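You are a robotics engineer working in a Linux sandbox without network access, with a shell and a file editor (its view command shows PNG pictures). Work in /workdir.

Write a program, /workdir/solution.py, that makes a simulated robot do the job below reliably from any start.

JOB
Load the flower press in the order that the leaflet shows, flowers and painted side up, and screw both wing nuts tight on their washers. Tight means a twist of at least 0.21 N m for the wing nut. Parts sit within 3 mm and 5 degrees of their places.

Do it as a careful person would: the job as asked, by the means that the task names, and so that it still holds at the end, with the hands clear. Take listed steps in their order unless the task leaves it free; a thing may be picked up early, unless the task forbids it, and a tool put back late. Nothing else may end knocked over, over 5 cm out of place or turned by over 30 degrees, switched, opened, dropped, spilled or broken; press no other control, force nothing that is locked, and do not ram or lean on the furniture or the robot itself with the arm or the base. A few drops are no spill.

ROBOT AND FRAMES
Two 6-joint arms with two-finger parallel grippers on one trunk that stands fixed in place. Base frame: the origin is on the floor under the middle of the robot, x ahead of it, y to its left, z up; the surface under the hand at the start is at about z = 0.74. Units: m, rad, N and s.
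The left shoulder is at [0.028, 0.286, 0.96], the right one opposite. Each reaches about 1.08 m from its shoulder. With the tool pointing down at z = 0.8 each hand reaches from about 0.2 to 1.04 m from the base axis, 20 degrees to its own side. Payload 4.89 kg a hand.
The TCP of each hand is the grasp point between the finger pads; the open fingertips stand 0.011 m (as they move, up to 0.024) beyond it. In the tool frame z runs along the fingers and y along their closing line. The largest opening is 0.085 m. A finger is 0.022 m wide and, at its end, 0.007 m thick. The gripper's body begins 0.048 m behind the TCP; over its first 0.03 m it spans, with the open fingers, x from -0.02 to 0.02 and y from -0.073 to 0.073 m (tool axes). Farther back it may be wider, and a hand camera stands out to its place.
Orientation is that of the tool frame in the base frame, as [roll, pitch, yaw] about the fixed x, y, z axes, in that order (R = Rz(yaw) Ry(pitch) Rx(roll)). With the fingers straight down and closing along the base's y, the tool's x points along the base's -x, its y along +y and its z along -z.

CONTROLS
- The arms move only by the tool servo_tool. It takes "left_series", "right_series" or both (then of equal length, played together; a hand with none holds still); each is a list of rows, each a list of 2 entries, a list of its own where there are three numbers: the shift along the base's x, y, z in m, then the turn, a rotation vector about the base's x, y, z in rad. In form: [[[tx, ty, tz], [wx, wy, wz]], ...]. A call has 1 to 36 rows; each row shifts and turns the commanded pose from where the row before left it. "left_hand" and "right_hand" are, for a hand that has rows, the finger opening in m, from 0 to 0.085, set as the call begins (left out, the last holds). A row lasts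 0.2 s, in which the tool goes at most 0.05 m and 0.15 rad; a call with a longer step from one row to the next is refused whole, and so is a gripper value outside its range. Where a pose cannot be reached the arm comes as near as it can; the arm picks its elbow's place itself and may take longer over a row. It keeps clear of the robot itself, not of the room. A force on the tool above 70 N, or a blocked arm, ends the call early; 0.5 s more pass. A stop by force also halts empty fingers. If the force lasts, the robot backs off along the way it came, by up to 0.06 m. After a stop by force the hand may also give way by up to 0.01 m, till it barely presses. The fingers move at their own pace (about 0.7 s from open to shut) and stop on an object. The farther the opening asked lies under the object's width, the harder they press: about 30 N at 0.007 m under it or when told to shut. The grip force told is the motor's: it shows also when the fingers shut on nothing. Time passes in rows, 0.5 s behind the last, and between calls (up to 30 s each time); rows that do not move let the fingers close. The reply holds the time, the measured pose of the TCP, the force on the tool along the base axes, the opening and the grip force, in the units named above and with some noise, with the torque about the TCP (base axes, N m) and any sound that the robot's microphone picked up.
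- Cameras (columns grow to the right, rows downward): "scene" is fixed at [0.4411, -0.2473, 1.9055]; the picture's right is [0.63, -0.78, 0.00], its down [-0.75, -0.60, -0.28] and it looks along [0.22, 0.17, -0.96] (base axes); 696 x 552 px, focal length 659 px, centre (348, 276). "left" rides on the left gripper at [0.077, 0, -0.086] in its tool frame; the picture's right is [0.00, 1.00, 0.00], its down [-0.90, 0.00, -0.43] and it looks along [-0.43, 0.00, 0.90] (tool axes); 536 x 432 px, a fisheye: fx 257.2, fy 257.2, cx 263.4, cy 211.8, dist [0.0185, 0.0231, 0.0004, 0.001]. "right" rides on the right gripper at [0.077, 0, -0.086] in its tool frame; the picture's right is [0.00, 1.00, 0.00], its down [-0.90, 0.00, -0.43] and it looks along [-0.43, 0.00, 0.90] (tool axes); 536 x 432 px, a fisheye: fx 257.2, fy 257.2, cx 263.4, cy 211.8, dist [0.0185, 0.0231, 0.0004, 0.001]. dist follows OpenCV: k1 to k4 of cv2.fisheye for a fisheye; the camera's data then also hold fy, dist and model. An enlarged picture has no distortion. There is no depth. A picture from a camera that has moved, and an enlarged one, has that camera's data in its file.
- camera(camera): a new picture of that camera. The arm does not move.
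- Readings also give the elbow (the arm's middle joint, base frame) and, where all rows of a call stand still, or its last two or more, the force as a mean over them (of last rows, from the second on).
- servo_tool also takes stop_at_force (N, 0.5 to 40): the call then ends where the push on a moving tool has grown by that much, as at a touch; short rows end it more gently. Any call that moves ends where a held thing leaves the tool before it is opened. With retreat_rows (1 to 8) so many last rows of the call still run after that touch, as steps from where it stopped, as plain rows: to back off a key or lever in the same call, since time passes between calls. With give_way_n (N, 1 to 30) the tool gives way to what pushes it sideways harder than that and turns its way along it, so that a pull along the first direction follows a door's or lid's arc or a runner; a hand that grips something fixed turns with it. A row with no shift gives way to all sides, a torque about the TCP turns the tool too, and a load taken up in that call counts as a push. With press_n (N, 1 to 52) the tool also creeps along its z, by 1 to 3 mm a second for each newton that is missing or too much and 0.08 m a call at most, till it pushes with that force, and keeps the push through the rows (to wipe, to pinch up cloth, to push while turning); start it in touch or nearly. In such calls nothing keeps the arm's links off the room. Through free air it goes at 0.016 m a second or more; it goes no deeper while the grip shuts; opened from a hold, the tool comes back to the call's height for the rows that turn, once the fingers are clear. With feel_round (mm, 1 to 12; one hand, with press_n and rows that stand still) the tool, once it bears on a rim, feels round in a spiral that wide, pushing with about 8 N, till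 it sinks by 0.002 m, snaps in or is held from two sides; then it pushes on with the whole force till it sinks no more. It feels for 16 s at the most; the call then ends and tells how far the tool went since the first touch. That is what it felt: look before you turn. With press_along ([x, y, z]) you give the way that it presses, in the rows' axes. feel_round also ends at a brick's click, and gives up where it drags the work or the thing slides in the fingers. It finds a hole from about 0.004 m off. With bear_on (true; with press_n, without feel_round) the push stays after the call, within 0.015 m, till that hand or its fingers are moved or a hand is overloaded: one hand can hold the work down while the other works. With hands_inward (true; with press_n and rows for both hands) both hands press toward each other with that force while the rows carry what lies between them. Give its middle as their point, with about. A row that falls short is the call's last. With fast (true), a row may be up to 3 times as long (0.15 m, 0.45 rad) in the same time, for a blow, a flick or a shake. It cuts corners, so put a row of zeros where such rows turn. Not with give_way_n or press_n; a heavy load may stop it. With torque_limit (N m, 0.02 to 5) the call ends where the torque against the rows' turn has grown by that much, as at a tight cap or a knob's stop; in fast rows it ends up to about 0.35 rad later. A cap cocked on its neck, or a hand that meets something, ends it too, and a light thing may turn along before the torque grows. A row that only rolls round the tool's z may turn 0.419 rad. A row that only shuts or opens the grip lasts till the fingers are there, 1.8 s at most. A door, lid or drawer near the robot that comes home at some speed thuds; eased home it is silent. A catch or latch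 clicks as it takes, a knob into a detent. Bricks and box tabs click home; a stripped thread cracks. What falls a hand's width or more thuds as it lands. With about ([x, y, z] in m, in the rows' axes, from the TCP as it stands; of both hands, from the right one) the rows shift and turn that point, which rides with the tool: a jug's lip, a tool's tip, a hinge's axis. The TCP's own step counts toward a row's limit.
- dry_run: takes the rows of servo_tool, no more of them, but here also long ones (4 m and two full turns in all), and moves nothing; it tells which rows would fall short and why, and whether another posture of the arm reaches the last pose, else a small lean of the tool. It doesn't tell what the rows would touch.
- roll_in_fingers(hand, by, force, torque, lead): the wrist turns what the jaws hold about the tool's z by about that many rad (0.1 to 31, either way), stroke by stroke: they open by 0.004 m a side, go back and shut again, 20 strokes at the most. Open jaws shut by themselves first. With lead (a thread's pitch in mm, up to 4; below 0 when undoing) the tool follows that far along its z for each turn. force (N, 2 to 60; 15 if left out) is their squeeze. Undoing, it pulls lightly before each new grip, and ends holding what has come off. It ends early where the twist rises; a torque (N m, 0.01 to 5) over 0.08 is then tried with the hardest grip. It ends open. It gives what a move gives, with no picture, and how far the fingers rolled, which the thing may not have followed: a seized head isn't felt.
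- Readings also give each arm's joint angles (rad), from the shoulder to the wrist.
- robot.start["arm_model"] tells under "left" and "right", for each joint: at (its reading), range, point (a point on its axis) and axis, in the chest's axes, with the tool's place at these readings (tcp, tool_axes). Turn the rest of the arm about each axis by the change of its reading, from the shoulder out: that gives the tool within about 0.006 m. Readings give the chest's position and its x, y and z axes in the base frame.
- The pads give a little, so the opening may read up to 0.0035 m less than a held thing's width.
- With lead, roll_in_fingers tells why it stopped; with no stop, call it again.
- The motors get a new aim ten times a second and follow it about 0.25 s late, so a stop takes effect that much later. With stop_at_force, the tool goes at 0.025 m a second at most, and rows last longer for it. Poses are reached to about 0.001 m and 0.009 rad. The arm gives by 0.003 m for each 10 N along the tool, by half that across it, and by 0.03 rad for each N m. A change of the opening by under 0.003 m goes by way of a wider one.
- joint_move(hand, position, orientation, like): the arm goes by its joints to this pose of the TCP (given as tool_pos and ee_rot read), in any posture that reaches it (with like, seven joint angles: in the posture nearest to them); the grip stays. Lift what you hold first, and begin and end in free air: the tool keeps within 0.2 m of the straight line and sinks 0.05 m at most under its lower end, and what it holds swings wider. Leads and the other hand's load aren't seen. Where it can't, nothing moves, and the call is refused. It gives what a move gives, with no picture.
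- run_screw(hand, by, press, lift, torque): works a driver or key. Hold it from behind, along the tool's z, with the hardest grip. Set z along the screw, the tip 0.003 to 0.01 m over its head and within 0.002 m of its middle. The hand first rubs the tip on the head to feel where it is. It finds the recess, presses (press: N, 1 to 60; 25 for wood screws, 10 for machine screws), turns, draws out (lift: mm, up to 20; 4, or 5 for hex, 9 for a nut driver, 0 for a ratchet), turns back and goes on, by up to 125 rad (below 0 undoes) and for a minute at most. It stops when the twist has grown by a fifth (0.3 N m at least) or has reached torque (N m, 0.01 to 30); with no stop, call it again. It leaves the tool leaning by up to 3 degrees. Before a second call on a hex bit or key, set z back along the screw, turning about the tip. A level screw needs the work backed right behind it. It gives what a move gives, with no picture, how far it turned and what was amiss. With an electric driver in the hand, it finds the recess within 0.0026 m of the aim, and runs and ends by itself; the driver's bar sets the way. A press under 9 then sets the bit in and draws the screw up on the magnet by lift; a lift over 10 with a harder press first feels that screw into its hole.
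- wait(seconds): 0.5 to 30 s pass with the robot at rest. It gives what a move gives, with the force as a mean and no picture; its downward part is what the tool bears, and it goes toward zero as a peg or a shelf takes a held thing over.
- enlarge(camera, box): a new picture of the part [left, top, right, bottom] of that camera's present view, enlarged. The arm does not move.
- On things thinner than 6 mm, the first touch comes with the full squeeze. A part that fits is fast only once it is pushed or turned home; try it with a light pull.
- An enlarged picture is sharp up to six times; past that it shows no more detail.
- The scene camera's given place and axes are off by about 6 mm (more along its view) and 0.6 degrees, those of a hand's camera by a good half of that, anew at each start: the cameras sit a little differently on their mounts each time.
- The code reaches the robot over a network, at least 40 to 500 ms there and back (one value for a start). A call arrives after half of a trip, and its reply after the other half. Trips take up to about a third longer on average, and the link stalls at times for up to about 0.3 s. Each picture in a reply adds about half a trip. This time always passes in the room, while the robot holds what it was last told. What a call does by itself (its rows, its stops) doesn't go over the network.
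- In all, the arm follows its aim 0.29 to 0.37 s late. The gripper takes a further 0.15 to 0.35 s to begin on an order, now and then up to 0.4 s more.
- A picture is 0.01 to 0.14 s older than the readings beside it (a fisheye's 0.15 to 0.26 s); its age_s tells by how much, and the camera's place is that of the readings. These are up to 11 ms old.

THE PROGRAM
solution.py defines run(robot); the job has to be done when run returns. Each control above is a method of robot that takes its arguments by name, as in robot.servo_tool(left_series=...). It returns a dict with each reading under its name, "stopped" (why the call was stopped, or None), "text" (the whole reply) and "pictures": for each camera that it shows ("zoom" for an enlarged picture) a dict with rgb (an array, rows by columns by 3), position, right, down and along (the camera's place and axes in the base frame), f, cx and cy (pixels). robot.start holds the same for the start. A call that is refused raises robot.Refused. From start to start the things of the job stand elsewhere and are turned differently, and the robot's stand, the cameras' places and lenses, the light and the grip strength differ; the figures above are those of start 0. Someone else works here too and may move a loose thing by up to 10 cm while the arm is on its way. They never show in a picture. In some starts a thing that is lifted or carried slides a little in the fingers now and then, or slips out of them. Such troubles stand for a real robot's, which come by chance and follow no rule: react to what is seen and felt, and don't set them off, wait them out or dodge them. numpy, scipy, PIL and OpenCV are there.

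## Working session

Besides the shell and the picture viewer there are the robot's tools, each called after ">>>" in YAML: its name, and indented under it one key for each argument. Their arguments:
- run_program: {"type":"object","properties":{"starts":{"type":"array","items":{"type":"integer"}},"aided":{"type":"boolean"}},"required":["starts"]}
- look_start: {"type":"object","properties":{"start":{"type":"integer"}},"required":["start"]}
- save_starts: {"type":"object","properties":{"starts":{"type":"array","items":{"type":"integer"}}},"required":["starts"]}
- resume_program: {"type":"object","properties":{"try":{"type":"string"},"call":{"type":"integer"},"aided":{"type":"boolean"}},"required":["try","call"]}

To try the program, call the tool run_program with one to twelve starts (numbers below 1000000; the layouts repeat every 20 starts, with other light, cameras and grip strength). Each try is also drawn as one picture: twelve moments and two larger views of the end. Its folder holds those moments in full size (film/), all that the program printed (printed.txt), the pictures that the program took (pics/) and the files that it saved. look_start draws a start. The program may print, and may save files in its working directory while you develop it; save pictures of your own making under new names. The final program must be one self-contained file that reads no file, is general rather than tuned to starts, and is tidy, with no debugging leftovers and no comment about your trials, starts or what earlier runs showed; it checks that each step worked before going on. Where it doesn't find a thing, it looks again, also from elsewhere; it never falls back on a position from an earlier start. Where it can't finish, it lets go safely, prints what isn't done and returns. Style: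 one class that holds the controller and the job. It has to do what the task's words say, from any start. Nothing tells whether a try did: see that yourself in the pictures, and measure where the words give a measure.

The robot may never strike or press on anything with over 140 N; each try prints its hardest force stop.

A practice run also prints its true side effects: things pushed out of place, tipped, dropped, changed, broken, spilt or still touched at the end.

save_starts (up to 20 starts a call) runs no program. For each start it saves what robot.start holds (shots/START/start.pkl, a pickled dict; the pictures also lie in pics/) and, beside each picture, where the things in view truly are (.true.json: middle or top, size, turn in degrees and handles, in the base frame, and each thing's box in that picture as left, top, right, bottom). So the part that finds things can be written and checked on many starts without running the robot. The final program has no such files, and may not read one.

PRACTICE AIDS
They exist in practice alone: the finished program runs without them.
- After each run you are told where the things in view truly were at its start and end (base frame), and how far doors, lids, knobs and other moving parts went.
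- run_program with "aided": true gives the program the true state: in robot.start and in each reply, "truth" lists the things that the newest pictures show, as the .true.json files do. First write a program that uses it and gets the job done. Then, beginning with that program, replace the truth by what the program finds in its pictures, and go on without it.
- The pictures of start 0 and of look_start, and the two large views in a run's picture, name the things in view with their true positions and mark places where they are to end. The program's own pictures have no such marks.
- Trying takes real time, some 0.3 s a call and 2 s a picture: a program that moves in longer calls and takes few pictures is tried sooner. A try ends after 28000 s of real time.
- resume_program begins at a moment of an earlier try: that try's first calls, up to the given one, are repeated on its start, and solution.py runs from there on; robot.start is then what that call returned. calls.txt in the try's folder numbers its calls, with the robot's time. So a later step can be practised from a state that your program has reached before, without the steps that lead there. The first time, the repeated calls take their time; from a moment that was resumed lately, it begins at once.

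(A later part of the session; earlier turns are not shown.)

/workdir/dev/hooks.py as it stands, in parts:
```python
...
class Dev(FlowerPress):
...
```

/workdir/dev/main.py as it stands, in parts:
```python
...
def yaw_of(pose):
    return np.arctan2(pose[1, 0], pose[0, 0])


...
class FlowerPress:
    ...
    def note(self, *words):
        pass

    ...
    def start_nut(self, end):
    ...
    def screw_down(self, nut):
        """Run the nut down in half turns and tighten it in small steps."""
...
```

```bash
cd /workdir && sed -n 420,1000p dev/main.py
```

```text
    def servo(self, rows, grip=None, **options):
        """Play rows; returns why they were stopped, or None."""
        if grip is not None:
            options[self.hand + "_hand"] = float(grip)
        for first in range(0, len(rows), 36):
            self.state = self.robot.servo_tool(**{self.hand + "_series": rows[first:first + 36]}, **options)
            if self.state["stopped"]:
                self.note("stopped:", self.state["stopped"])
                break
        return self.state["stopped"]

    def move(self, *poses, pace=0.04, grip=None):
        """Go through free air in straight lines."""
        stopped = self.servo(rows_through([self.tool(), *poses], pace) + [STILL], grip)
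        if stopped or distance(self.tool(), poses[-1]) > 0.012:
            self.note(self.state["text"], poses[-1][:3, 3])
            raise RuntimeError(stopped or "a pose is out of reach")

    def travel(self, pose, grip=None):
        """Go to a pose by way of a height at which nothing stands in the way."""
        if self.tool()[2, 3] < TRAVEL_Z - 0.008:
            self.move(at_height(self.tool(), TRAVEL_Z), pace=0.025)
        here, high = self.tool(), at_height(pose, max(TRAVEL_Z, pose[2, 3]))
        route = [high, pose] if pose[2, 3] < TRAVEL_Z else [pose]
        if abs(heading_of(here) - heading_of(pose)) > 2.5:
            route.insert(0, tool_frame((here[:3, 3] + high[:3, 3]) / 2, (heading_of(here) + heading_of(pose)) / 2))
        self.move(*route, grip=grip)

    def lower(self, z, pace, force):
        """Go straight down to a height or to a touch; returns how far above it the tool stays."""
        self.servo(rows_through([self.tool(), at_height(self.tool(), z)], pace), stop_at_force=force)
        return self.tool()[2, 3] - z

    def settle(self, pose, within, lever=0.0):
        """Correct the aim till the measured tool stands at the pose; lever is the held thing's half length."""
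        for attempt in range(8):
            miss = step_between(self.tool(), pose)
            off = np.linalg.norm(miss[:2]) + lever * abs(miss[5])
            arrived = off < within * (1 + attempt / 6) and abs(miss[2]) < 0.001
            if arrived or np.linalg.norm(self.reading("wrist_force")) > 4:
                break
            if self.servo(rows_through([np.eye(4), nudge(0.8 * miss)], 0.02)):
                raise RuntimeError(self.state["stopped"])
        self.note("settled", attempt, np.round(miss * 1000, 1))

    def grip(self, opening):
        self.servo([STILL], opening)

    def park(self):
        self.travel(tool_frame((0.46, SIDE[self.hand] * 0.44, 1.0)))

    def use(self, hand):
        if hand != self.hand:
            self.park()
            self.hand = hand

    # ------------------------------------------------------------ looking

    def grey_balance(self, hand):
        """The gains that make the table a mid grey."""
        rgb = self.robot.start["pictures"][hand]["rgb"].astype(np.float32)
        light, red, yellow = tones(rgb)
        grey = (np.abs(red) < 0.15) & (np.abs(yellow) < 0.15) & (light > 4.3)
        height, width = grey.shape
        part = np.s_[:height * 3 // 5, width // 5:-width // 5]
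        return (145 / np.median(rgb[part][grey[part]], axis=0)).astype(np.float32)

    def as_view(self, picture):
        given = np.eye(4)
        given[:3] = np.c_[picture["right"], picture["down"], picture["along"], picture["position"]]
        image = picture["rgb"].astype(np.float32) * self.balance[self.hand]
        return {"image": image, "smooth": cv2.GaussianBlur(image, (0, 0), 0.7),
                "given": given, "camera": given @ self.mount[self.hand],
                "focal": np.array([picture["f"], picture.get("fy", picture["f"])]),
                "centre": np.array([picture["cx"], picture["cy"]]) - 0.5,
                "dist": np.array(picture["dist"]) if picture.get("model") == "fisheye" else None,
                "tool": self.tool(), "opening": self.reading("width"), "covers": []}

    def look(self):
        time.sleep(0.2)
        self.state = {**self.state, **self.robot.camera(camera=self.hand)}
        return self.as_view(self.state["pictures"][self.hand])

    def look_closely(self, view, point, half=45):
        """An enlarged picture of a point that the view shows."""
        height, width = view["image"].shape[:2]
        x, y = np.clip(project(view, point), half, [width - half, height - half]).astype(int).tolist()
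        reply = self.robot.enlarge(camera=self.hand, box=[x - half, y - half, x + half, y + half])
        return self.as_view(reply["pictures"]["zoom"])

    # ------------------------------------------------------------ the base

    def top(self):
        """The pose of the stack's top face."""
        return self.base @ frame((0, 0, self.stack))

    def bolt(self, end):
        return self.base @ frame((end * BOLT_X, 0, BOLT_LENGTH))

    def fit_base(self, view, pose, sink=FIXED, reaches=(6, 3, 2)):
        view = covered(view, pose @ frame((0, 0, self.stack)))
        pose, support = fit_outline(view, base_outline, pose, [0.004, 0.004, sink, FIXED, FIXED, 0.04],
                                    reaches, WOOD_EDGE)
        self.note("base", np.round(pose[:3, 3], 4), round(yaw_of(pose), 4), "support", round(support, 2))
        return pose if support > 0.55 else None

    def spot_base(self, view, near, radius, yaws):
        """The base's pose in a view, or None."""
        for rough, contrast in islice(find_rectangles(view, "base", BASE_SIZE, np.r_[near[:2], BASE_Z], radius, yaws, 0.002, 0.12), 4):
            self.note("base contrast", round(contrast, 2))
            pose = self.fit_base(view, rough, 0.005, (10, 6, 3, 2))
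            if pose is not None:
                return pose
        return None

    def search_base(self, sheet_in_hand=False):
        for place in ((0.60, 0.0), (0.47, 0.0), (0.69, 0.0), (0.58, 0.14), (0.58, -0.14), (0.45, 0.14), (0.45, -0.14)):
            self.travel(eye_over(place, 1.0))
            view = self.look()
            if sheet_in_hand:
                view = covered(view, view["tool"] @ self.held)
            pose = self.spot_base(view, place, 0.28, np.radians(np.arange(-90, 90, 3)))
            if pose is not None:
                self.base = facing(at_height(pose, BASE_Z), 0.0 if self.base is None else yaw_of(self.base))
                return
        raise RuntimeError("the press base is not in sight")

    def calibrate(self):
        """Find how the camera sits on its mount, from views of the base from several sides."""
        sightings = []
        for yaw, back, tool_z in ((1.45, 0.03, 0.85), (0.7, 0.06, 0.95), (0.0, 0.05, 0.87),
                                  (-0.7, 0.0, 0.95), (-1.45, 0.03, 0.85)):
            yaw *= SIDE[self.hand]
            self.travel(eye_over(self.base[:3, 3], tool_z, yaw) @ frame((back, 0, 0)), grip=0.085)
            view = self.look()
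            pose = self.spot_base(view, self.base[:3, 3], 0.03, yaw_of(self.base) + np.radians([-4, -2, 0, 2, 4]))
            if pose is None:
                raise RuntimeError("the press base has moved")
            sightings.append((view, find_edges(view, base_outline, pose, 2, WOOD_EDGE)))

        def misses(step):
            base = self.base @ frame(step[6:9], step[9])
            return np.concatenate([edge_misses(view, edges, base, view["given"] @ nudge(step))
                                   for view, edges in sightings])

        spread = [0.005] * 3 + [0.007] * 3 + [0.01, 0.01, 0.00005, 0.05]
        step = np.zeros(len(spread))
        for scale in (10, 2, 0.5, 0.3):
            step = robust_solve(misses, spread, scale, step)
        self.note("calibration", self.hand, np.round(step * 1000, 2), "median miss", np.median(np.abs(misses(step))), np.mean(np.abs(misses(step)) < 0.6))
        if np.mean(np.abs(misses(step)) < 0.6) < 0.85:
            raise RuntimeError("the views of the press base do not agree")
        self.mount[self.hand] = nudge(step)
        self.base = self.base @ frame((step[6], step[7], 0), step[9])

    def prepare(self, hand):
        self.use(hand)
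        self.grip(0.085)
        self.search_base()
        self.calibrate()

    def inspect(self):
        """Measure the base from straight above, searching for it if it has moved; returns the view."""
        for _ in range(2):
            self.travel(eye_over(apply(self.base, (-0.025, 0, 0)), 0.86, yaw_of(self.base)), grip=0.085)
            view = self.look()
            pose = self.fit_base(view, self.base, reaches=(10, 6, 3, 2))
            if pose is not None:
                self.base = pose
                return view
            self.search_base()
        raise RuntimeError("the press base cannot be measured")

    def measure_bolt(self, end):
        """The tip of a bolt, seen from straight above."""
        for _ in range(2):
            self.travel(eye_over(self.bolt(end)[:3, 3], TRAVEL_Z, STROKE_START + WING_PLAY))
            view = self.look()
            base = self.fit_base(view, self.base, reaches=(10, 6, 3, 2))
            self.base = self.base if base is None else base
            rough = self.bolt(end)
            starts = [shifted(rough, (x, y, 0)) for x, y in product((0, -0.0012, 0.0012), repeat=2)]
            tip, support = best_fit(self.look_closely(view, rough[:3, 3]), bolt_outline, starts,
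                                    [0.001, 0.001, FIXED, FIXED, FIXED, FIXED], (8, 5, 3))
            self.note("bolt", np.round(tip[:3, 3], 4), np.round((tip - rough)[:3, 3] * 1000, 2), "support", round(support, 2))
            if support > 0.7:
                return tip[:3, 3]
            self.search_base()
        raise RuntimeError("the bolt is not in sight")

    # ------------------------------------------------------------ finding loose things

    def spot(self, view, kind, near, radius):
        """The pose of a thing of that kind round the point near, or None."""
        close = radius < 0.1
        if kind in LAYERS:
            for rough, contrast in islice(find_rectangles(view, kind, SHEET_SIZE, near, radius, np.radians(np.arange(-90, 90, 3)), 0.0015 if close else 0.002, 0.25), 4):
                pose, support = fit_outline(view, sheet_outline, rough, [0.004, 0.004, 0.006, 0.02, 0.03, 0.04], (7, 4, 2))
                self.note(kind, np.round(pose[:3, 3], 4), round(yaw_of(pose), 4), "tilt", round(tilt_of(pose), 3), "contrast", round(contrast, 2), "support", round(support, 2))
                if support > 0.55:
                    return pose
            return None
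        size, yaws, least = {"washer": ((0.013, 0.013), [0.0], 0.4),
                             "wing nut": ((0.031, 0.007), np.radians(np.arange(-90, 90, 5 if close else 15)), 0.15)}[kind]
        found = list(islice(find_rectangles(view, kind, size, near, radius, yaws, 0.0005 if close else 0.001, 0.05), 3))
        self.note(kind, [(np.round(p[:2, 3], 3).tolist(), round(yaw_of(p), 2), round(c, 2)) for p, c in found])
        return found[0][0] if found and found[0][1] > least else None

    def search(self, kind):
        """Look over the table with one hand and then the other; the hand that sees the thing stays in use."""
        level = TABLE_Z + 0.012 if kind == "wing nut" else TRAY_REST_Z + THICKNESS[kind]
        for hand in sorted(SIDE, key=lambda hand: hand != self.hand):
            self.use(hand)
            for x, y in ((0.55, 0.30), (0.67, 0.30), (0.43, 0.24)):
                place = np.array([x, SIDE[hand] * y, level])
                self.travel(eye_over(place, 1.0), grip=0.085)
                view = self.look()
                if kind not in LAYERS:
                    view = covered(view, self.top() @ frame((0, 0, 0.008)), (0.2, 0.07))
                pose = self.spot(view, kind, place + (0.04, 0, 0), 0.36)
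                if pose is not None:
                    return pose
        raise RuntimeError(f"no {kind} is in sight")

    def measure_sheet(self, kind, sheet):
        for _ in range(3):
            sheet = facing(sheet, 0.0)
            self.travel(tool_frame(np.r_[sheet[:2, 3], TRAVEL_Z], yaw_of(sheet)), grip=0.085)
            rough, sheet = sheet, self.spot(self.look(), kind, sheet[:3, 3], 0.04)
            if sheet is None:
                break
            if distance(rough, sheet) < 0.012:
                return facing(sheet, yaw_of(rough))
        raise RuntimeError(f"the {kind} is no longer where it was seen")

    def measure_small(self, kind, rough):
        """A washer or a wing nut from straight above; None if it does not show there, lying level."""
        for _ in range(3):
            x, y = rough[:2, 3]
            near_leaflet = x > 0.6 and abs(y) < 0.42
            self.travel(eye_over((x, y), TRAVEL_Z, 1.5 * SIDE[self.hand] * near_leaflet))
            view = self.look()
            before, rough = rough, self.spot(view, kind, rough[:3, 3], 0.04)
            if rough is None:
                return None
            if distance(before, rough) < 0.012:
                break
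        starts = [rough @ frame((x, y, 0)) for y, x in product((0, -0.0015, 0.0015), (0, -0.0015, 0.0015, -0.003, 0.003))]
        outline, turn = (washer_outline, FIXED) if kind == "washer" else (nut_outline, 0.1)
        pose, support = best_fit(self.look_closely(view, rough[:3, 3]), outline, starts,
                                 [0.003, 0.003, 0.01, FIXED, FIXED, turn], (14, 8, 4, 2))
        self.note("small", kind, np.round(pose[:3, 3], 4), round(yaw_of(pose), 3), "support", round(support, 2))
        return pose if support > 0.5 else None

    # ------------------------------------------------------------ holding

    def take(self, thing, width, opening, depth, least, along=0.0):
        """Grip a thing across its width and lift it; returns False if the fingers cannot get down.

        The fingertips go depth below its top face, or at least least where they meet something.
        """
        upright = thing if tilt_of(thing) > 0.08 else frame(thing[:3, 3], yaw_of(thing))
        grasp = upright @ frame((along, 0, fingertip(width) - depth)) @ FINGERS_DOWN
        above = shifted(grasp, (0, 0, max(depth, 0.008) + 0.004))
        self.travel(above, grip=opening)
        self.settle(above, 0.0008, 0.04)
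        short = self.lower(grasp[2, 3], 0.003, 3)
        if self.state["stopped"]:
            self.move(shifted(self.tool(), (0, 0, fingertip(width) - fingertip(opening))))
            short = self.tool()[2, 3] - grasp[2, 3]
        self.note("take short", round(short, 4))
        if depth - short < least:
            return False
        self.source = self.tool()
        self.held = inverse(self.source) @ thing
        self.note("expected held", np.round(self.held[:3, 3] * 1000, 2))
        self.held = frame((self.held[0, 3], 0, self.held[2, 3])) @ FINGERS_DOWN
        self.grip(max(width - 0.008, 0))
        self.note("grip", self.reading("width"), self.reading("grasp_force"), self.reading("wrist_force"))
        self.check_grip(width)
        self.move(shifted(self.tool(), (0, 0, 0.012)), pace=0.004)
        return True

    def check_grip(self, width):
        if not max(width - 0.004, 0.0012) < self.reading("width") < width + 0.002:
            raise RuntimeError("the fingers do not hold the part")

    def release(self, opening):
        self.grip(opening)
        self.held = None

    def let_go(self):
        """Put back what the fingers still hold and lift the hand."""
        if self.held is not None:
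            self.travel(shifted(self.source, (0, 0, 0.015)))
            self.settle(shifted(self.source, (0, 0, 0.012)), 0.0008)
            self.lower(self.source[2, 3], 0.003, 3)
        self.release(min(self.reading("width") + 0.01, 0.085))
        self.move(at_height(self.tool(), max(TRAVEL_Z, self.tool()[2, 3])), pace=0.02)

    def measure_held(self, kind):
        """See how the thing sits in the fingers; returns the view and how far it has slid."""
        view = self.look()
        before = view["tool"] @ self.held
        if kind in LAYERS:
            self.check_grip(SHEET_SIZE[1])
            starts = slid(before, (0, -0.006, 0.006, -0.012, 0.012), (0, 0.004), (0, -0.1, 0.1))
            pose, support = best_fit(view, sheet_outline, starts, [0.003, 0.0005, 0.003, 0.01, 0.05, 0.005], (5, 3, 2))
        else:
            width, outline = (2 * WASHER_RADIUS, washer_outline) if kind == "washer" else (WING_WIDTH, held_nut_outline)
            self.check_grip(width)
            starts = slid(before, (0, -0.001, 0.001, -0.002, 0.002), (0, 0.001, 0.002, 0.004), (0,))
            pose, support = best_fit(self.look_closely(view, before[:3, 3]), outline, starts,
                                     [0.001, 0.0003, 0.001, 0.005, 0.03, FIXED], (8, 5, 3))
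        self.note("held", np.round((inverse(view["tool"]) @ pose)[:3, 3] * 1000, 2), np.round(step_between(FINGERS_DOWN, inverse(view["tool"]) @ pose)[3:] * 1000), "support", round(support, 2))
        if support < 0.6:
            return view, 0.0
        self.held = inverse(view["tool"]) @ pose
        lever = BOLT_X if kind in LAYERS else 0.0
        slide = step_between(before, pose)
        return view, np.linalg.norm(slide[:3]) + lever * np.linalg.norm(slide[3:])

    # ------------------------------------------------------------ the layers

    def lay_sheet(self, kind):
        sheet = self.measure_sheet(kind, self.search(kind))
        if not self.take(sheet, SHEET_SIZE[1], 0.066, THICKNESS[kind] + 0.005, 0.001):
            raise RuntimeError(f"the fingers cannot get round the {kind}")
        self.thread_sheet(kind)
        self.lower(BASE_Z + self.stack + fingertip(SHEET_SIZE[1]) + 0.001, 0.005, 8)
        self.note("down", self.reading("tool_pos"), self.reading("wrist_force"))
        self.release(0.066)
        self.stack += THICKNESS[kind]
        view = self.inspect()
        pose, support = fit_outline(view, sheet_outline, self.top(), [0.002, 0.002, 0.003, 0.02, 0.02, 0.02], (5, 3, 2))
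        self.note("placed", np.round(step_between(np.eye(4), inverse(self.top()) @ pose) * 1000, 1), "support", round(support, 2))

    def thread_sheet(self, kind):
        """Bring the held sheet's holes over both bolts and a little way down them."""
        def tool_for(gap, aside=0.0):
            return self.base @ frame((0, aside, BOLT_LENGTH + gap + THICKNESS[kind])) @ inverse(self.held)

        for _ in range(5):
            aside = 0.07 * np.sign(self.base[:2, 1] @ (-1, SIDE[self.hand]))
            self.travel(tool_for(0.034, aside))
            view, _ = self.measure_held(kind)
            base = self.fit_base(covered(view, view["tool"] @ self.held), self.base)
            if base is None:
                self.search_base(sheet_in_hand=True)
                base = self.base
            self.base = base
            self.travel(tool_for(0.004))
            view, _ = self.measure_held(kind)
            base = self.fit_base(covered(view, view["tool"] @ self.held), self.base, reaches=(5, 3, 2))
            if base is None:
                continue
            self.base = base
            self.settle(tool_for(0.002), 0.0008, BOLT_X)
            short = self.lower(tool_for(-0.008)[2, 3], 0.002, 4)
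            _, slide = self.measure_held(kind)
            self.note("in: short", round(short, 4), "slide", round(slide, 4))
            if short < 0.004 and slide < 0.004:
                return
        raise RuntimeError(f"the {kind} does not go onto the bolts")

    # ------------------------------------------------------------ washers and nuts

    def thread_small(self, kind, end):
        """Bring the held washer or nut over a bolt and down it; returns the bolt's tip."""
        for shift in (0.0, 0.0, 0.001, -0.001, 0.0):
            tip = self.measure_bolt(end)

            def tool_for(gap):
                place = frame(tip + (0, 0, gap + THICKNESS[kind]), STROKE_START + WING_PLAY)
                return place @ frame((shift, 0, 0)) @ inverse(self.held)

            self.travel(tool_for(0.007))
            self.measure_held(kind)
            self.move(tool_for(0.003), pace=0.01)
            self.settle(tool_for(0.002), 0.0004)
            short = self.lower(tool_for(-0.0075)[2, 3], 0.0015, 2.5)
            self.note("in: short", round(short, 4))
            if short < 0.003:
                return tip
        raise RuntimeError(f"the {kind} does not go onto the bolt")

    def lay_washer(self, end):
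        washer = self.measure_small("washer", self.search("washer"))
        if washer is None:
            raise RuntimeError("the washer is no longer where it was seen")
        if not self.take(frame(washer[:3, 3]), 2 * WASHER_RADIUS, 0.026, 0.005, 0.0008):
            raise RuntimeError("the fingers cannot get round the washer")
        tip = self.thread_small("washer", end)
        self.lower(BASE_Z + self.stack + fingertip(0.018) + 0.001, 0.003, 6)
        self.release(0.03)
        self.measure_small("washer", frame(np.r_[tip[:2], BASE_Z + self.stack + THICKNESS["washer"]]))

    def start_nut(self, end):
        nut = self.measure_small("wing nut", self.search("wing nut"))
        if nut is None:
            raise RuntimeError("no wing nut stands where one was seen")
        nut = facing(nut, 0.9 * nut[1, 3])
        if not any(self.take(nut, WING_WIDTH, 0.008, -0.0015, -0.004, along) for along in (0, -0.009, 0.009)):
            raise RuntimeError("the fingers cannot get round the wing nut")
        self.thread_small("wing nut", end)
        nut = self.tool() @ self.held
        self.release(0.042)
        return nut

    def grip_hub(self, centre, yaw):
        """Turn the open fingers to a heading and shut them on the hub, clear of the washer."""
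        self.servo(rows_through([self.tool(), shifted(self.tool(), (0, 0, ARM_GIVE * max(self.reading("wrist_force")[2], 0)))], 0.01))
        place = np.r_[centre, BASE_Z + self.stack + THICKNESS["washer"] + 0.004 + fingertip(2 * HUB_RADIUS)]
        rows = rolling_rows(yaw - heading_of(self.tool()), 0.4) + rows_through([frame(self.tool()[:3, 3]), frame(place)], 0.005)
        self.servo([STILL] + rows, 0.042)
        self.grip(0.004)
        self.note("hub", self.reading("tool_pos"), round(heading_of(self.tool()), 2), self.reading("width"), self.reading("grasp_force"), self.reading("wrist_force"))
        self.check_grip(2 * HUB_RADIUS)

    def twist(self):
        """The torque with which the fingers bear on the nut, as a mean where it matters."""
        readings = [self.reading("wrist_torque")[2]]
        while len(readings) < 4 and not 0.12 < np.mean(readings) < TWIST - 0.07:
            self.state = self.robot.wait(seconds=0.5)
            readings.append(self.reading("wrist_torque")[2])
        self.note("twist", readings, self.reading("tool_pos"), round(heading_of(self.tool()), 2), self.reading("wrist_force"))
        return np.mean(readings)

    def screw_down(self, nut):
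        """Run the nut down in half turns and tighten it in small steps."""
        self.grip_hub(nut[:2, 3], yaw_of(nut) - WING_PLAY)
        turned, seated = 0.0, False
        for _ in range(50):
            if heading_of(self.tool()) < STROKE_END + 0.1:
                self.grip_hub(self.tool()[:2, 3], heading_of(self.tool()) + np.pi)
            before = heading_of(self.tool())
            if seated:
                self.servo(rolling_rows(-0.12, 0.06) + [STILL], press_n=HOLD_DOWN, bear_on=True)
                twist = self.twist()
                if twist >= TWIST:
                    break
                seated = twist > 0.06
            else:
                seated = bool(self.servo(rolling_rows(STROKE_END - before, 0.4 if turned < 8 * np.pi else 0.2),
                                         press_n=4 if turned < np.pi else HOLD_DOWN, torque_limit=0.15))
                self.note("stroke", self.reading("tool_pos"), round(heading_of(self.tool()), 2), self.reading("width"), self.reading("wrist_force"), self.reading("wrist_torque"))
            turned += before - heading_of(self.tool())
        self.note("turned", turned / np.pi)
        self.move(shifted(self.tool(), (0, 0, ARM_GIVE * max(self.reading("wrist_force")[2], 0))))
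        self.release(0.03)

    def fit_nut(self, end):
        nut = self.start_nut(end)
        self.screw_down(nut)
        self.measure_small("wing nut", at_height(nut, BASE_Z + self.stack + THICKNESS["washer"] + THICKNESS["wing nut"]))

    # ------------------------------------------------------------ the job

    def attempt(self, step, subject):
        """Do a step, starting it afresh after a setback; returns what stood in its way, or None."""
        trouble = None
        for _ in range(4):
            try:
                if trouble is not None:
                    self.let_go()
                step(subject)
                return None
            except (RuntimeError, self.robot.Refused) as setback:
                trouble = setback
                self.note("SETBACK", trouble)
                if self.held is not None and self.reading("grasp_force") < 10:
                    self.held = None
        return trouble

    def do_job(self):
        steps = [(f"finding the press with the {hand} hand", self.prepare, hand) for hand in ("right", "left")]
        steps += [(f"layer {number} ({kind})", self.lay_sheet, kind) for number, kind in enumerate(LAYERS, 1)]
        steps += [(f"washer {number}", self.lay_washer, end) for number, end in enumerate((-1, 1), 1)]
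        steps += [(f"wing nut {number}", self.fit_nut, end) for number, end in enumerate((-1, 1), 1)]
        for index, (name, step, subject) in enumerate(steps):
            self.note("STEP", name)
            trouble = self.attempt(step, subject)
            if trouble is not None:
                print(f"Stopped: {trouble}. Not done: " + ", ".join(name for name, _, _ in steps[index:]))
                self.let_go()
                break
        else:
            print("The press is loaded and both wing nuts are tight.")
        self.park()


def run(robot):
    FlowerPress(robot).do_job()
```

```bash
cd /workdir && cat dev/hooks.py dev/off.py dev/build.sh dev/show.py; ls dev runs; nproc
```

```text
# ======================= development hooks =======================
import pickle as _pk, traceback as _tb, sys as _sys, os as _os
class _Count:
    def __init__(s, robot): s._r = robot; s.n = 0; s.start = robot.start; s.Refused = robot.Refused; s.truth = robot.start.get('truth'); s.t = robot.start['t']; s.log=None
    def __getattr__(s, name):
        f = getattr(s._r, name)
        def g(**k):
            r = f(**k); s.n += 1
            if r.get('truth'): s.truth = r['truth']
            s.t = r.get('t', s.t)
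            for l in r['text'].split('\n'):
                if s.log and ('sound' in l or 'heard' in l or 'short' in l or 'thud' in l or 'crack' in l or 'click' in l): s.log('TEXT', l)
            return r
        return g
class Dev(FlowerPress):
    def __init__(s, robot):
        s.logf = open('log.txt', 'w'); s.nv = 0
        super().__init__(_Count(robot)); s.robot.log = s.note
    def note(s, *w):
        print(f'[{s.robot.n} {s.robot.t:.0f}s v{s.nv}]', *w, file=s.logf, flush=True)
        if w[0] == 'STEP': s.checkpoint(str(s.robot.n))
    def as_view(s, picture):
        v = super().as_view(picture); s.nv += 1
        d = {k: x for k, x in v.items() if k not in ('image', 'smooth')}
        d.update(png=cv2.imencode('.png', picture['rgb'])[1], balance=s.balance[s.hand], hand=s.hand, truth=s.robot.truth, call=s.robot.n,
                 by=[f.name for f in _tb.extract_stack()[-6:-1]], base=s.base, stack=s.stack, held=s.held, mount=s.mount[s.hand])
        _pk.dump(d, open(f'v{s.nv:03d}.pkl', 'wb'))
        return v
    def checkpoint(s, name):
        _pk.dump({k: v for k, v in s.__dict__.items() if k not in ('robot', 'logf', 'state', 'nv')}, open(f'ck_{name}.pkl', 'wb'))
def run(robot):
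    np.set_printoptions(suppress=True, linewidth=200, legacy='1.25')
    d = Dev(robot)
    try:
        d.do_job()
    except Exception:
        d.note(_tb.format_exc()); print('EXC', _tb.format_exc()[-300:])
    d.checkpoint('end')
import sys,pickle,json,glob; sys.path.insert(0,'/workdir/dev')
from main import *
from PIL import Image
np.set_printoptions(suppress=True,linewidth=200,precision=4,legacy='1.25')
class Fake:
    def __init__(s,st): s.start=st
_st={}
def start_job(i):
    st=pickle.load(open(f'/workdir/shots/{i}/start.pkl','rb')); j=FlowerPress(Fake(st)); j.note=lambda *w:print('   ',*w)
    return j,st
def lv(f):
    if not f.endswith('.pkl'): r,n=f.split(':'); f=f'/workdir/runs/{r}/v{int(n):03d}.pkl'
    d=pickle.load(open(f,'rb')); d['rgb']=cv2.imdecode(d['png'],1); d['image']=(d['rgb']*d['balance']).astype(np.float32); d['smooth']=cv2.GaussianBlur(d['image'],(0,0),0.7); d.setdefault('covers',[]); return d
def grid(ims,cols,out='/workdir/pics/m.png',w=None):
    ims=[np.clip(i,0,255).astype(np.uint8) for i in ims]; ims=[i if i.ndim==3 else np.dstack([i]*3) for i in ims]
    if w: ims=[cv2.resize(i,(w,i.shape[0]*w//i.shape[1]),interpolation=cv2.INTER_AREA if w<i.shape[1] else cv2.INTER_CUBIC) for i in ims]
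    H=max(i.shape[0] for i in ims);W=max(i.shape[1] for i in ims); o=np.zeros((H*((len(ims)+cols-1)//cols),W*cols,3),np.uint8)
    for k,i in enumerate(ims): o[k//cols*H:k//cols*H+i.shape[0],k%cols*W:k%cols*W+i.shape[1]]=i
    Image.fromarray(o).save(out)
def dots(im,uv,c=(255,0,0),r=0.8):
    for p in np.atleast_2d(uv):
        if np.abs(p).max()<5000: cv2.circle(im,tuple((p*16).astype(int).tolist()),int(r*16),c,-1,cv2.LINE_AA,4)
def label(im,t): cv2.putText(im,str(t),(5,22),0,0.7,(255,255,0),2); return im
def overlay(v,outline,pose,falling=None,r=0.9):
    im=np.clip(v['image'],0,255).astype(np.uint8); e=find_edges(v,outline,pose,2,falling)
    if e is None: return im
    px=project(v,apply(pose,e.points)); ok=e.found&(np.abs(np.sum((px-e.pixels)*e.across,1))<(0.7 if v['dist'] is not None else 1.2))
    dots(im,px[ok],(0,255,0),r); dots(im,px[~ok],(255,0,0),r); return im
#!/bin/bash
cd /workdir; cat dev/main.py dev/hooks.py "$@" > solution.py; python3 -m py_compile solution.py && date
from off import *
run=sys.argv[1]; w=int(sys.argv[2]); cols=int(sys.argv[3])
grid([label(lv(f'/workdir/runs/{run}/v{int(n):03d}.pkl')['rgb'].copy(),n) for n in sys.argv[4:]],cols,w=w)
dev:
base.py
build.sh
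col.py
e1.py
e2.py
e3.py
hooks.py
lay.py
leaf.py
main.py
main_v1.py
mont.py
off.py
show.py
t1.py
t2.py
t3.py
t4.py
t5.py
t6.py
t7.py
v0.py
x.pkl
x1.py
x2.py
x3.py
xb.pkl

runs:
002_start0
003_start0
004_start0
004_start1
004_start2
005_start0
005_start1
005_start11
005_start18
006_start1
007_start1
008_start1
2
```

```bash
cd /workdir && sed -i 's/((0.013, 0.013), \[0.0\], 0.4)/((0.013, 0.013), [0.0], 0.55)/' dev/main.py && cat > dev/x4.py <<'EOF'

def _skip(s, nut):
    s.note('skip screwing', nut[:3,3], yaw_of(nut))
Dev.screw_down = _skip
Dev.fit_nut = lambda s, end: s.screw_down(s.start_nut(end))
EOF
dev/build.sh dev/x4.py
```

```text
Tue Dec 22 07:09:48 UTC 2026
```

>>> run_program:
  starts: [0,4,8,11,13,18]
  aided: true

```text
start 0: the program ran to its end; ended at 129 s after 84 calls; force stops 0; side effects: none; picture: runs/009_start0/film.png
truly, at the start (base frame, m): flower press base middle [0.777, -0.057, 0.77], turned 37.0 degrees; corrugated spacer middle [0.726, 0.104, 0.764], turned -3.0 degrees; flower blotter middle [0.73, 0.182, 0.763], turned -3.0 degrees; pink blotter middle [0.719, -0.217, 0.763], turned -2.0 degrees; corrugated spacer middle [0.716, -0.295, 0.764], turned -2.0 degrees; flower blotter middle [0.709, -0.451, 0.763], turned -2.0 degrees; pink blotter middle [0.739, 0.338, 0.763], turned -3.0 degrees; corrugated spacer middle [0.735, 0.26, 0.764], turned -3.0 degrees; press top board middle [0.713, -0.373, 0.767], turned -2.0 degrees; washer middle [0.609, 0.128, 0.762], turned -93.0 degrees; washer middle [0.6, -0.229, 0.762], turned -92.0 degrees; wing nut middle [0.741, 0.455, 0.749], turned -106.0 degrees; wing nut middle [0.768, -0.568, 0.749], turned -155.0 degrees; blotter tray middle [0.711, 0.222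, 0.753], turned -93.0 degrees; spacer tray middle [0.692, -0.333, 0.753], turned -92.0 degrees; flower press leaflet middle [1.0, -0.016, 0.873], turned -88.0 degrees
truly, at the end (base frame, m): flower press base middle [0.777, -0.057, 0.77], turned 37.0 degrees; corrugated spacer middle [0.726, 0.104, 0.764], turned -3.0 degrees; flower blotter middle [0.73, 0.182, 0.763], turned -3.0 degrees; pink blotter middle [0.719, -0.217, 0.763], turned -2.0 degrees; corrugated spacer middle [0.716, -0.295, 0.764], turned -2.0 degrees; flower blotter middle [0.709, -0.451, 0.763], turned -2.0 degrees; pink blotter middle [0.739, 0.338, 0.763], turned -3.0 degrees; corrugated spacer middle [0.735, 0.26, 0.764], turned -3.0 degrees; press top board middle [0.713, -0.373, 0.767], turned -2.0 degrees; washer middle [0.609, 0.128, 0.762], turned -93.0 degrees; washer middle [0.6, -0.229, 0.762], turned -92.0 degrees; wing nut middle [0.741, 0.455, 0.749], turned -106.0 degrees; wing nut middle [0.768, -0.568, 0.749], turned -155.0 degrees; spacer tray middle [0.692, -0.333, 0.753], turned -92.0 degrees; blotter tray middle [0.711, 0.222, 0.753], turned -93.0 degrees
Stopped: a pose is out of reach. Not done: finding the press with the left hand, layer 1 (spacer), layer 2 (flower blotter), layer 3 (pink blotter), layer 4 (spacer), layer 5 (flower blotter), layer 6 (pink blotter), layer 7 (spacer), layer 8 (top board), washer 1, washer 2, wing nut 1, wing nut 2

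start 4: the program ran to its end; ended at 395 s after 244 calls; force stops 0; side effects: none; picture: runs/009_start4/film.png
truly, at the start (base frame, m): flower press base middle [0.658, 0.087, 0.77], turned 165.0 degrees; corrugated spacer middle [0.664, 0.235, 0.764], turned -7.0 degrees; flower blotter middle [0.674, 0.312, 0.763], turned -7.0 degrees; pink blotter middle [0.632, -0.092, 0.763], turned 17.0 degrees; corrugated spacer middle [0.655, -0.166, 0.764], turned 17.0 degrees; flower blotter middle [0.702, -0.315, 0.763], turned 17.0 degrees; pink blotter middle [0.693, 0.467, 0.763], turned -7.0 degrees; corrugated spacer middle [0.683, 0.39, 0.764], turned -7.0 degrees; press top board middle [0.679, -0.241, 0.767], turned 17.0 degrees; washer middle [0.549, 0.266, 0.762], turned -97.0 degrees; washer middle [0.524, -0.143, 0.762], turned -73.0 degrees; wing nut middle [0.542, 0.304, 0.757], turned 143.0 degrees; wing nut middle [0.566, -0.269, 0.757], turned -37.0 degrees; blotter tray middle [0.657, 0.354, 0.753], turned -97.0 degrees; spacer tray middle [0.646, -0.21, 0.753], turned -73.0 degrees
truly, at the end (base frame, m): flower press base middle [0.659, 0.087, 0.77], turned 165.0 degrees; corrugated spacer middle [0.664, 0.235, 0.764], turned -7.0 degrees; flower blotter middle [0.66, 0.087, 0.762], turned -15.0 degrees; pink blotter middle [0.632, -0.092, 0.763], turned 17.0 degrees; corrugated spacer middle [0.655, -0.166, 0.764], turned 17.0 degrees; flower blotter middle [0.702, -0.315, 0.763], turned 17.0 degrees; pink blotter middle [0.677, 0.275, 0.766], turned -6.0 degrees; corrugated spacer middle [0.658, 0.087, 0.759], turned -15.0 degrees; press top board middle [0.679, -0.241, 0.767], turned 17.0 degrees; washer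 middle [0.549, 0.266, 0.762], turned -97.0 degrees; washer middle [0.524, -0.143, 0.762], turned -73.0 degrees; wing nut middle [0.542, 0.304, 0.757], turned 143.0 degrees; wing nut middle [0.566, -0.269, 0.757], turned -37.0 degrees; blotter tray middle [0.657, 0.354, 0.753], turned -97.0 degrees; spacer tray middle [0.646, -0.21, 0.753], turned -73.0 degrees
Stopped: the fingers cannot get round the pink blotter. Not done: layer 3 (pink blotter), layer 4 (spacer), layer 5 (flower blotter), layer 6 (pink blotter), layer 7 (spacer), layer 8 (top board), washer 1, washer 2, wing nut 1, wing nut 2

start 8: the program ran to its end; ended at 74 s after 50 calls; force stops 0; side effects: none; picture: runs/009_start8/film.png
truly, at the start (base frame, m): flower press base middle [0.763, 0.028, 0.77], turned -71.0 degrees; corrugated spacer middle [0.734, 0.211, 0.764], turned -5.0 degrees; flower blotter middle [0.741, 0.289, 0.763], turned -5.0 degrees; pink blotter middle [0.709, -0.14, 0.763], turned 2.0 degrees; corrugated spacer middle [0.711, -0.218, 0.764], turned 2.0 degrees; flower blotter middle [0.715, -0.374, 0.763], turned 2.0 degrees; pink blotter middle [0.754, 0.444, 0.763], turned -5.0 degrees; corrugated spacer middle [0.747, 0.367, 0.764], turned -5.0 degrees; press top board middle [0.713, -0.296, 0.766], turned 2.0 degrees; washer middle [0.618, 0.238, 0.762], turned -95.0 degrees; washer middle [0.591, -0.16, 0.762], turned -88.0 degrees; wing nut middle [0.655, -0.055, 0.749], turned -156.0 degrees; wing nut middle [0.552, -0.204, 0.749], turned 60.0 degrees; spacer tray middle [0.69, -0.257, 0.753], turned -88.0 degrees; blotter tray middle [0.722, 0.329, 0.753], turned -95.0 degrees
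truly, at the end (base frame, m): flower press base middle [0.763, 0.028, 0.77], turned -71.0 degrees; corrugated spacer middle [0.734, 0.211, 0.764], turned -5.0 degrees; flower blotter middle [0.741, 0.289, 0.763], turned -5.0 degrees; pink blotter middle [0.709, -0.14, 0.763], turned 2.0 degrees; corrugated spacer middle [0.711, -0.218, 0.764], turned 2.0 degrees; flower blotter middle [0.715, -0.374, 0.763], turned 2.0 degrees; pink blotter middle [0.754, 0.444, 0.763], turned -5.0 degrees; corrugated spacer middle [0.747, 0.367, 0.764], turned -5.0 degrees; press top board middle [0.713, -0.296, 0.766], turned 2.0 degrees; washer middle [0.618, 0.238, 0.762], turned -95.0 degrees; washer middle [0.591, -0.16, 0.762], turned -88.0 degrees; wing nut middle [0.655, -0.055, 0.749], turned -156.0 degrees; wing nut middle [0.552, -0.204, 0.749], turned 60.0 degrees; blotter tray middle [0.722, 0.329, 0.753], turned -95.0 degrees; spacer tray middle [0.69, -0.257, 0.753], turned -88.0 degrees
Stopped: a pose is out of reach. Not done: finding the press with the right hand, finding the press with the left hand, layer 1 (spacer), layer 2 (flower blotter), layer 3 (pink blotter), layer 4 (spacer), layer 5 (flower blotter), layer 6 (pink blotter), layer 7 (spacer), layer 8 (top board), washer 1, washer 2, wing nut 1, wing nut 2

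start 11: the program ran to its end; ended at 85 s after 62 calls; force stops 0; side effects: none; picture: runs/009_start11/film.png
truly, at the start (base frame, m): flower press base middle [0.43, -0.117, 0.77], turned -79.0 degrees; corrugated spacer middle [0.61, 0.07, 0.764], turned 10.0 degrees; flower blotter middle [0.597, 0.147, 0.763], turned 10.0 degrees; pink blotter middle [0.549, -0.345, 0.763], turned 13.0 degrees; corrugated spacer middle [0.566, -0.421, 0.764], turned 13.0 degrees; flower blotter middle [0.601, -0.573, 0.763], turned 13.0 degrees; pink blotter middle [0.571, 0.301, 0.763], turned 10.0 degrees; corrugated spacer middle [0.584, 0.224, 0.764], turned 10.0 degrees; press top board middle [0.584, -0.497, 0.767], turned 13.0 degrees; washer middle [0.491, 0.067, 0.762], turned -80.0 degrees; washer middle [0.438, -0.388, 0.762], turned -77.0 degrees; wing nut middle [0.658, -0.163, 0.749], turned 38.0 degrees; wing nut middle [0.632, -0.227, 0.749], turned -63.0 degrees; blotter tray middle [0.569, 0.182, 0.753], turned -80.0 degrees; spacer tray middle [0.554, -0.464, 0.753], turned -77.0 degrees; flower press leaflet middle [0.847, -0.191, 0.873], turned -90.0 degrees
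truly, at the end (base frame, m): flower press base middle [0.43, -0.117, 0.77], turned -79.0 degrees; corrugated spacer middle [0.61, 0.07, 0.764], turned 10.0 degrees; flower blotter middle [0.597, 0.147, 0.763], turned 10.0 degrees; pink blotter middle [0.549, -0.345, 0.763], turned 13.0 degrees; corrugated spacer middle [0.566, -0.421, 0.764], turned 13.0 degrees; flower blotter middle [0.601, -0.573, 0.763], turned 13.0 degrees; pink blotter middle [0.571, 0.301, 0.763], turned 10.0 degrees; corrugated spacer middle [0.584, 0.224, 0.764], turned 10.0 degrees; press top board middle [0.584, -0.497, 0.767], turned 13.0 degrees; washer middle [0.491, 0.067, 0.762], turned -80.0 degrees; washer middle [0.438, -0.388, 0.762], turned -77.0 degrees; wing nut middle [0.658, -0.163, 0.749], turned 38.0 degrees; wing nut middle [0.632, -0.227, 0.749], turned -63.0 degrees; spacer tray middle [0.554, -0.464, 0.753], turned -77.0 degrees; blotter tray middle [0.569, 0.182, 0.753], turned -80.0 degrees
Stopped: the press base has moved. Not done: finding the press with the right hand, finding the press with the left hand, layer 1 (spacer), layer 2 (flower blotter), layer 3 (pink blotter), layer 4 (spacer), layer 5 (flower blotter), layer 6 (pink blotter), layer 7 (spacer), layer 8 (top board), washer 1, washer 2, wing nut 1, wing nut 2

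start 13: the program ran to its end; ended at 260 s after 166 calls; force stops 0; side effects: none; picture: runs/009_start13/film.png
truly, at the start (base frame, m): flower press base middle [0.572, -0.062, 0.77], turned 31.0 degrees; corrugated spacer middle [0.713, 0.094, 0.764], turned -2.0 degrees; flower blotter middle [0.716, 0.172, 0.763], turned -2.0 degrees; pink blotter middle [0.676, -0.259, 0.763], turned 8.0 degrees; corrugated spacer middle [0.687, -0.337, 0.764], turned 8.0 degrees; flower blotter middle [0.71, -0.491, 0.763], turned 8.0 degrees; pink blotter middle [0.722, 0.328, 0.763], turned -2.0 degrees; corrugated spacer middle [0.719, 0.25, 0.764], turned -2.0 degrees; press top board middle [0.699, -0.414, 0.767], turned 8.0 degrees; washer middle [0.596, 0.115, 0.762], turned -92.0 degrees; washer middle [0.562, -0.293, 0.762], turned -82.0 degrees; wing nut middle [0.661, 0.471, 0.749], turned -152.0 degrees; wing nut middle [0.714, -0.064, 0.749], turned 52.0 degrees; spacer tray middle [0.671, -0.378, 0.753], turned -82.0 degrees; blotter tray middle [0.696, 0.211, 0.753], turned -92.0 degrees
truly, at the end (base frame, m): flower press base middle [0.572, -0.062, 0.77], turned 31.0 degrees; corrugated spacer middle [0.713, 0.094, 0.764], turned -2.0 degrees; flower blotter middle [0.571, -0.062, 0.762], turned 31.0 degrees; pink blotter middle [0.676, -0.259, 0.763], turned 8.0 degrees; corrugated spacer middle [0.687, -0.337, 0.764], turned 8.0 degrees; flower blotter middle [0.71, -0.491, 0.763], turned 8.0 degrees; pink blotter middle [0.723, 0.328, 0.763], turned -2.0 degrees; corrugated spacer middle [0.572, -0.062, 0.759], turned 31.0 degrees; press top board middle [0.699, -0.414, 0.767], turned 8.0 degrees; washer middle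 [0.596, 0.115, 0.762], turned -92.0 degrees; washer middle [0.562, -0.293, 0.762], turned -82.0 degrees; wing nut middle [0.661, 0.471, 0.749], turned -152.0 degrees; wing nut middle [0.714, -0.064, 0.749], turned 52.0 degrees; spacer tray middle [0.671, -0.378, 0.753], turned -82.0 degrees; blotter tray middle [0.696, 0.211, 0.753], turned -92.0 degrees
Stopped: stopped in row 17 (left hand): the held thing left the tool; the commanded pose is now the measured one. Not done: layer 3 (pink blotter), layer 4 (spacer), layer 5 (flower blotter), layer 6 (pink blotter), layer 7 (spacer), layer 8 (top board), washer 1, washer 2, wing nut 1, wing nut 2

start 18: the program ran to its end; ended at 302 s after 178 calls; force stops 0; side effects: none; picture: runs/009_start18/film.png
truly, at the start (base frame, m): flower press base middle [0.57, 0.017, 0.77], turned -94.0 degrees; corrugated spacer middle [0.57, 0.203, 0.764], turned 4.0 degrees; flower blotter middle [0.565, 0.281, 0.763], turned 4.0 degrees; pink blotter middle [0.566, -0.164, 0.763], turned 1.0 degrees; corrugated spacer middle [0.567, -0.242, 0.764], turned 1.0 degrees; flower blotter middle [0.569, -0.398, 0.763], turned 1.0 degrees; pink blotter middle [0.554, 0.436, 0.763], turned 4.0 degrees; corrugated spacer middle [0.56, 0.359, 0.764], turned 4.0 degrees; press top board middle [0.568, -0.32, 0.767], turned 1.0 degrees; washer middle [0.451, 0.212, 0.762], turned -86.0 degrees; washer middle [0.448, -0.182, 0.762], turned -89.0 degrees; wing nut middle [0.386, -0.005, 0.749], turned -130.0 degrees; wing nut middle [0.46, -0.055, 0.749], turned -170.0 degrees; flower press leaflet middle [0.865, -0.081, 0.873], turned -87.0 degrees; blotter tray middle [0.54, 0.318, 0.753], turned -86.0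 degrees; spacer tray middle [0.545, -0.281, 0.753], turned -89.0 degrees
truly, at the end (base frame, m): flower press base middle [0.57, 0.017, 0.77], turned -94.0 degrees; corrugated spacer middle [0.57, 0.203, 0.764], turned 4.0 degrees; flower blotter middle [0.571, 0.016, 0.762], turned 86.0 degrees; pink blotter middle [0.565, -0.151, 0.764], turned -1.0 degrees; corrugated spacer middle [0.567, -0.242, 0.764], turned 1.0 degrees; flower blotter middle [0.569, -0.398, 0.763], turned 1.0 degrees; pink blotter middle [0.594, -0.094, 0.753], turned 0.0 degrees; corrugated spacer middle [0.57, 0.017, 0.759], turned 86.0 degrees; press top board middle [0.568, -0.32, 0.767], turned 1.0 degrees; washer middle [0.451, 0.212, 0.762], turned -86.0 degrees; washer middle [0.448, -0.182, 0.762], turned -89.0 degrees; wing nut middle [0.386, -0.005, 0.749], turned -130.0 degrees; wing nut middle [0.46, -0.055, 0.749], turned -170.0 degrees; blotter tray middle [0.54, 0.318, 0.753], turned -86.0 degrees; spacer tray middle [0.545, -0.281, 0.753], turned -89.0 degrees
Stopped: the pink blotter is no longer where it was seen. Not done: layer 3 (pink blotter), layer 4 (spacer), layer 5 (flower blotter), layer 6 (pink blotter), layer 7 (spacer), layer 8 (top board), washer 1, washer 2, wing nut 1, wing nut 2
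```

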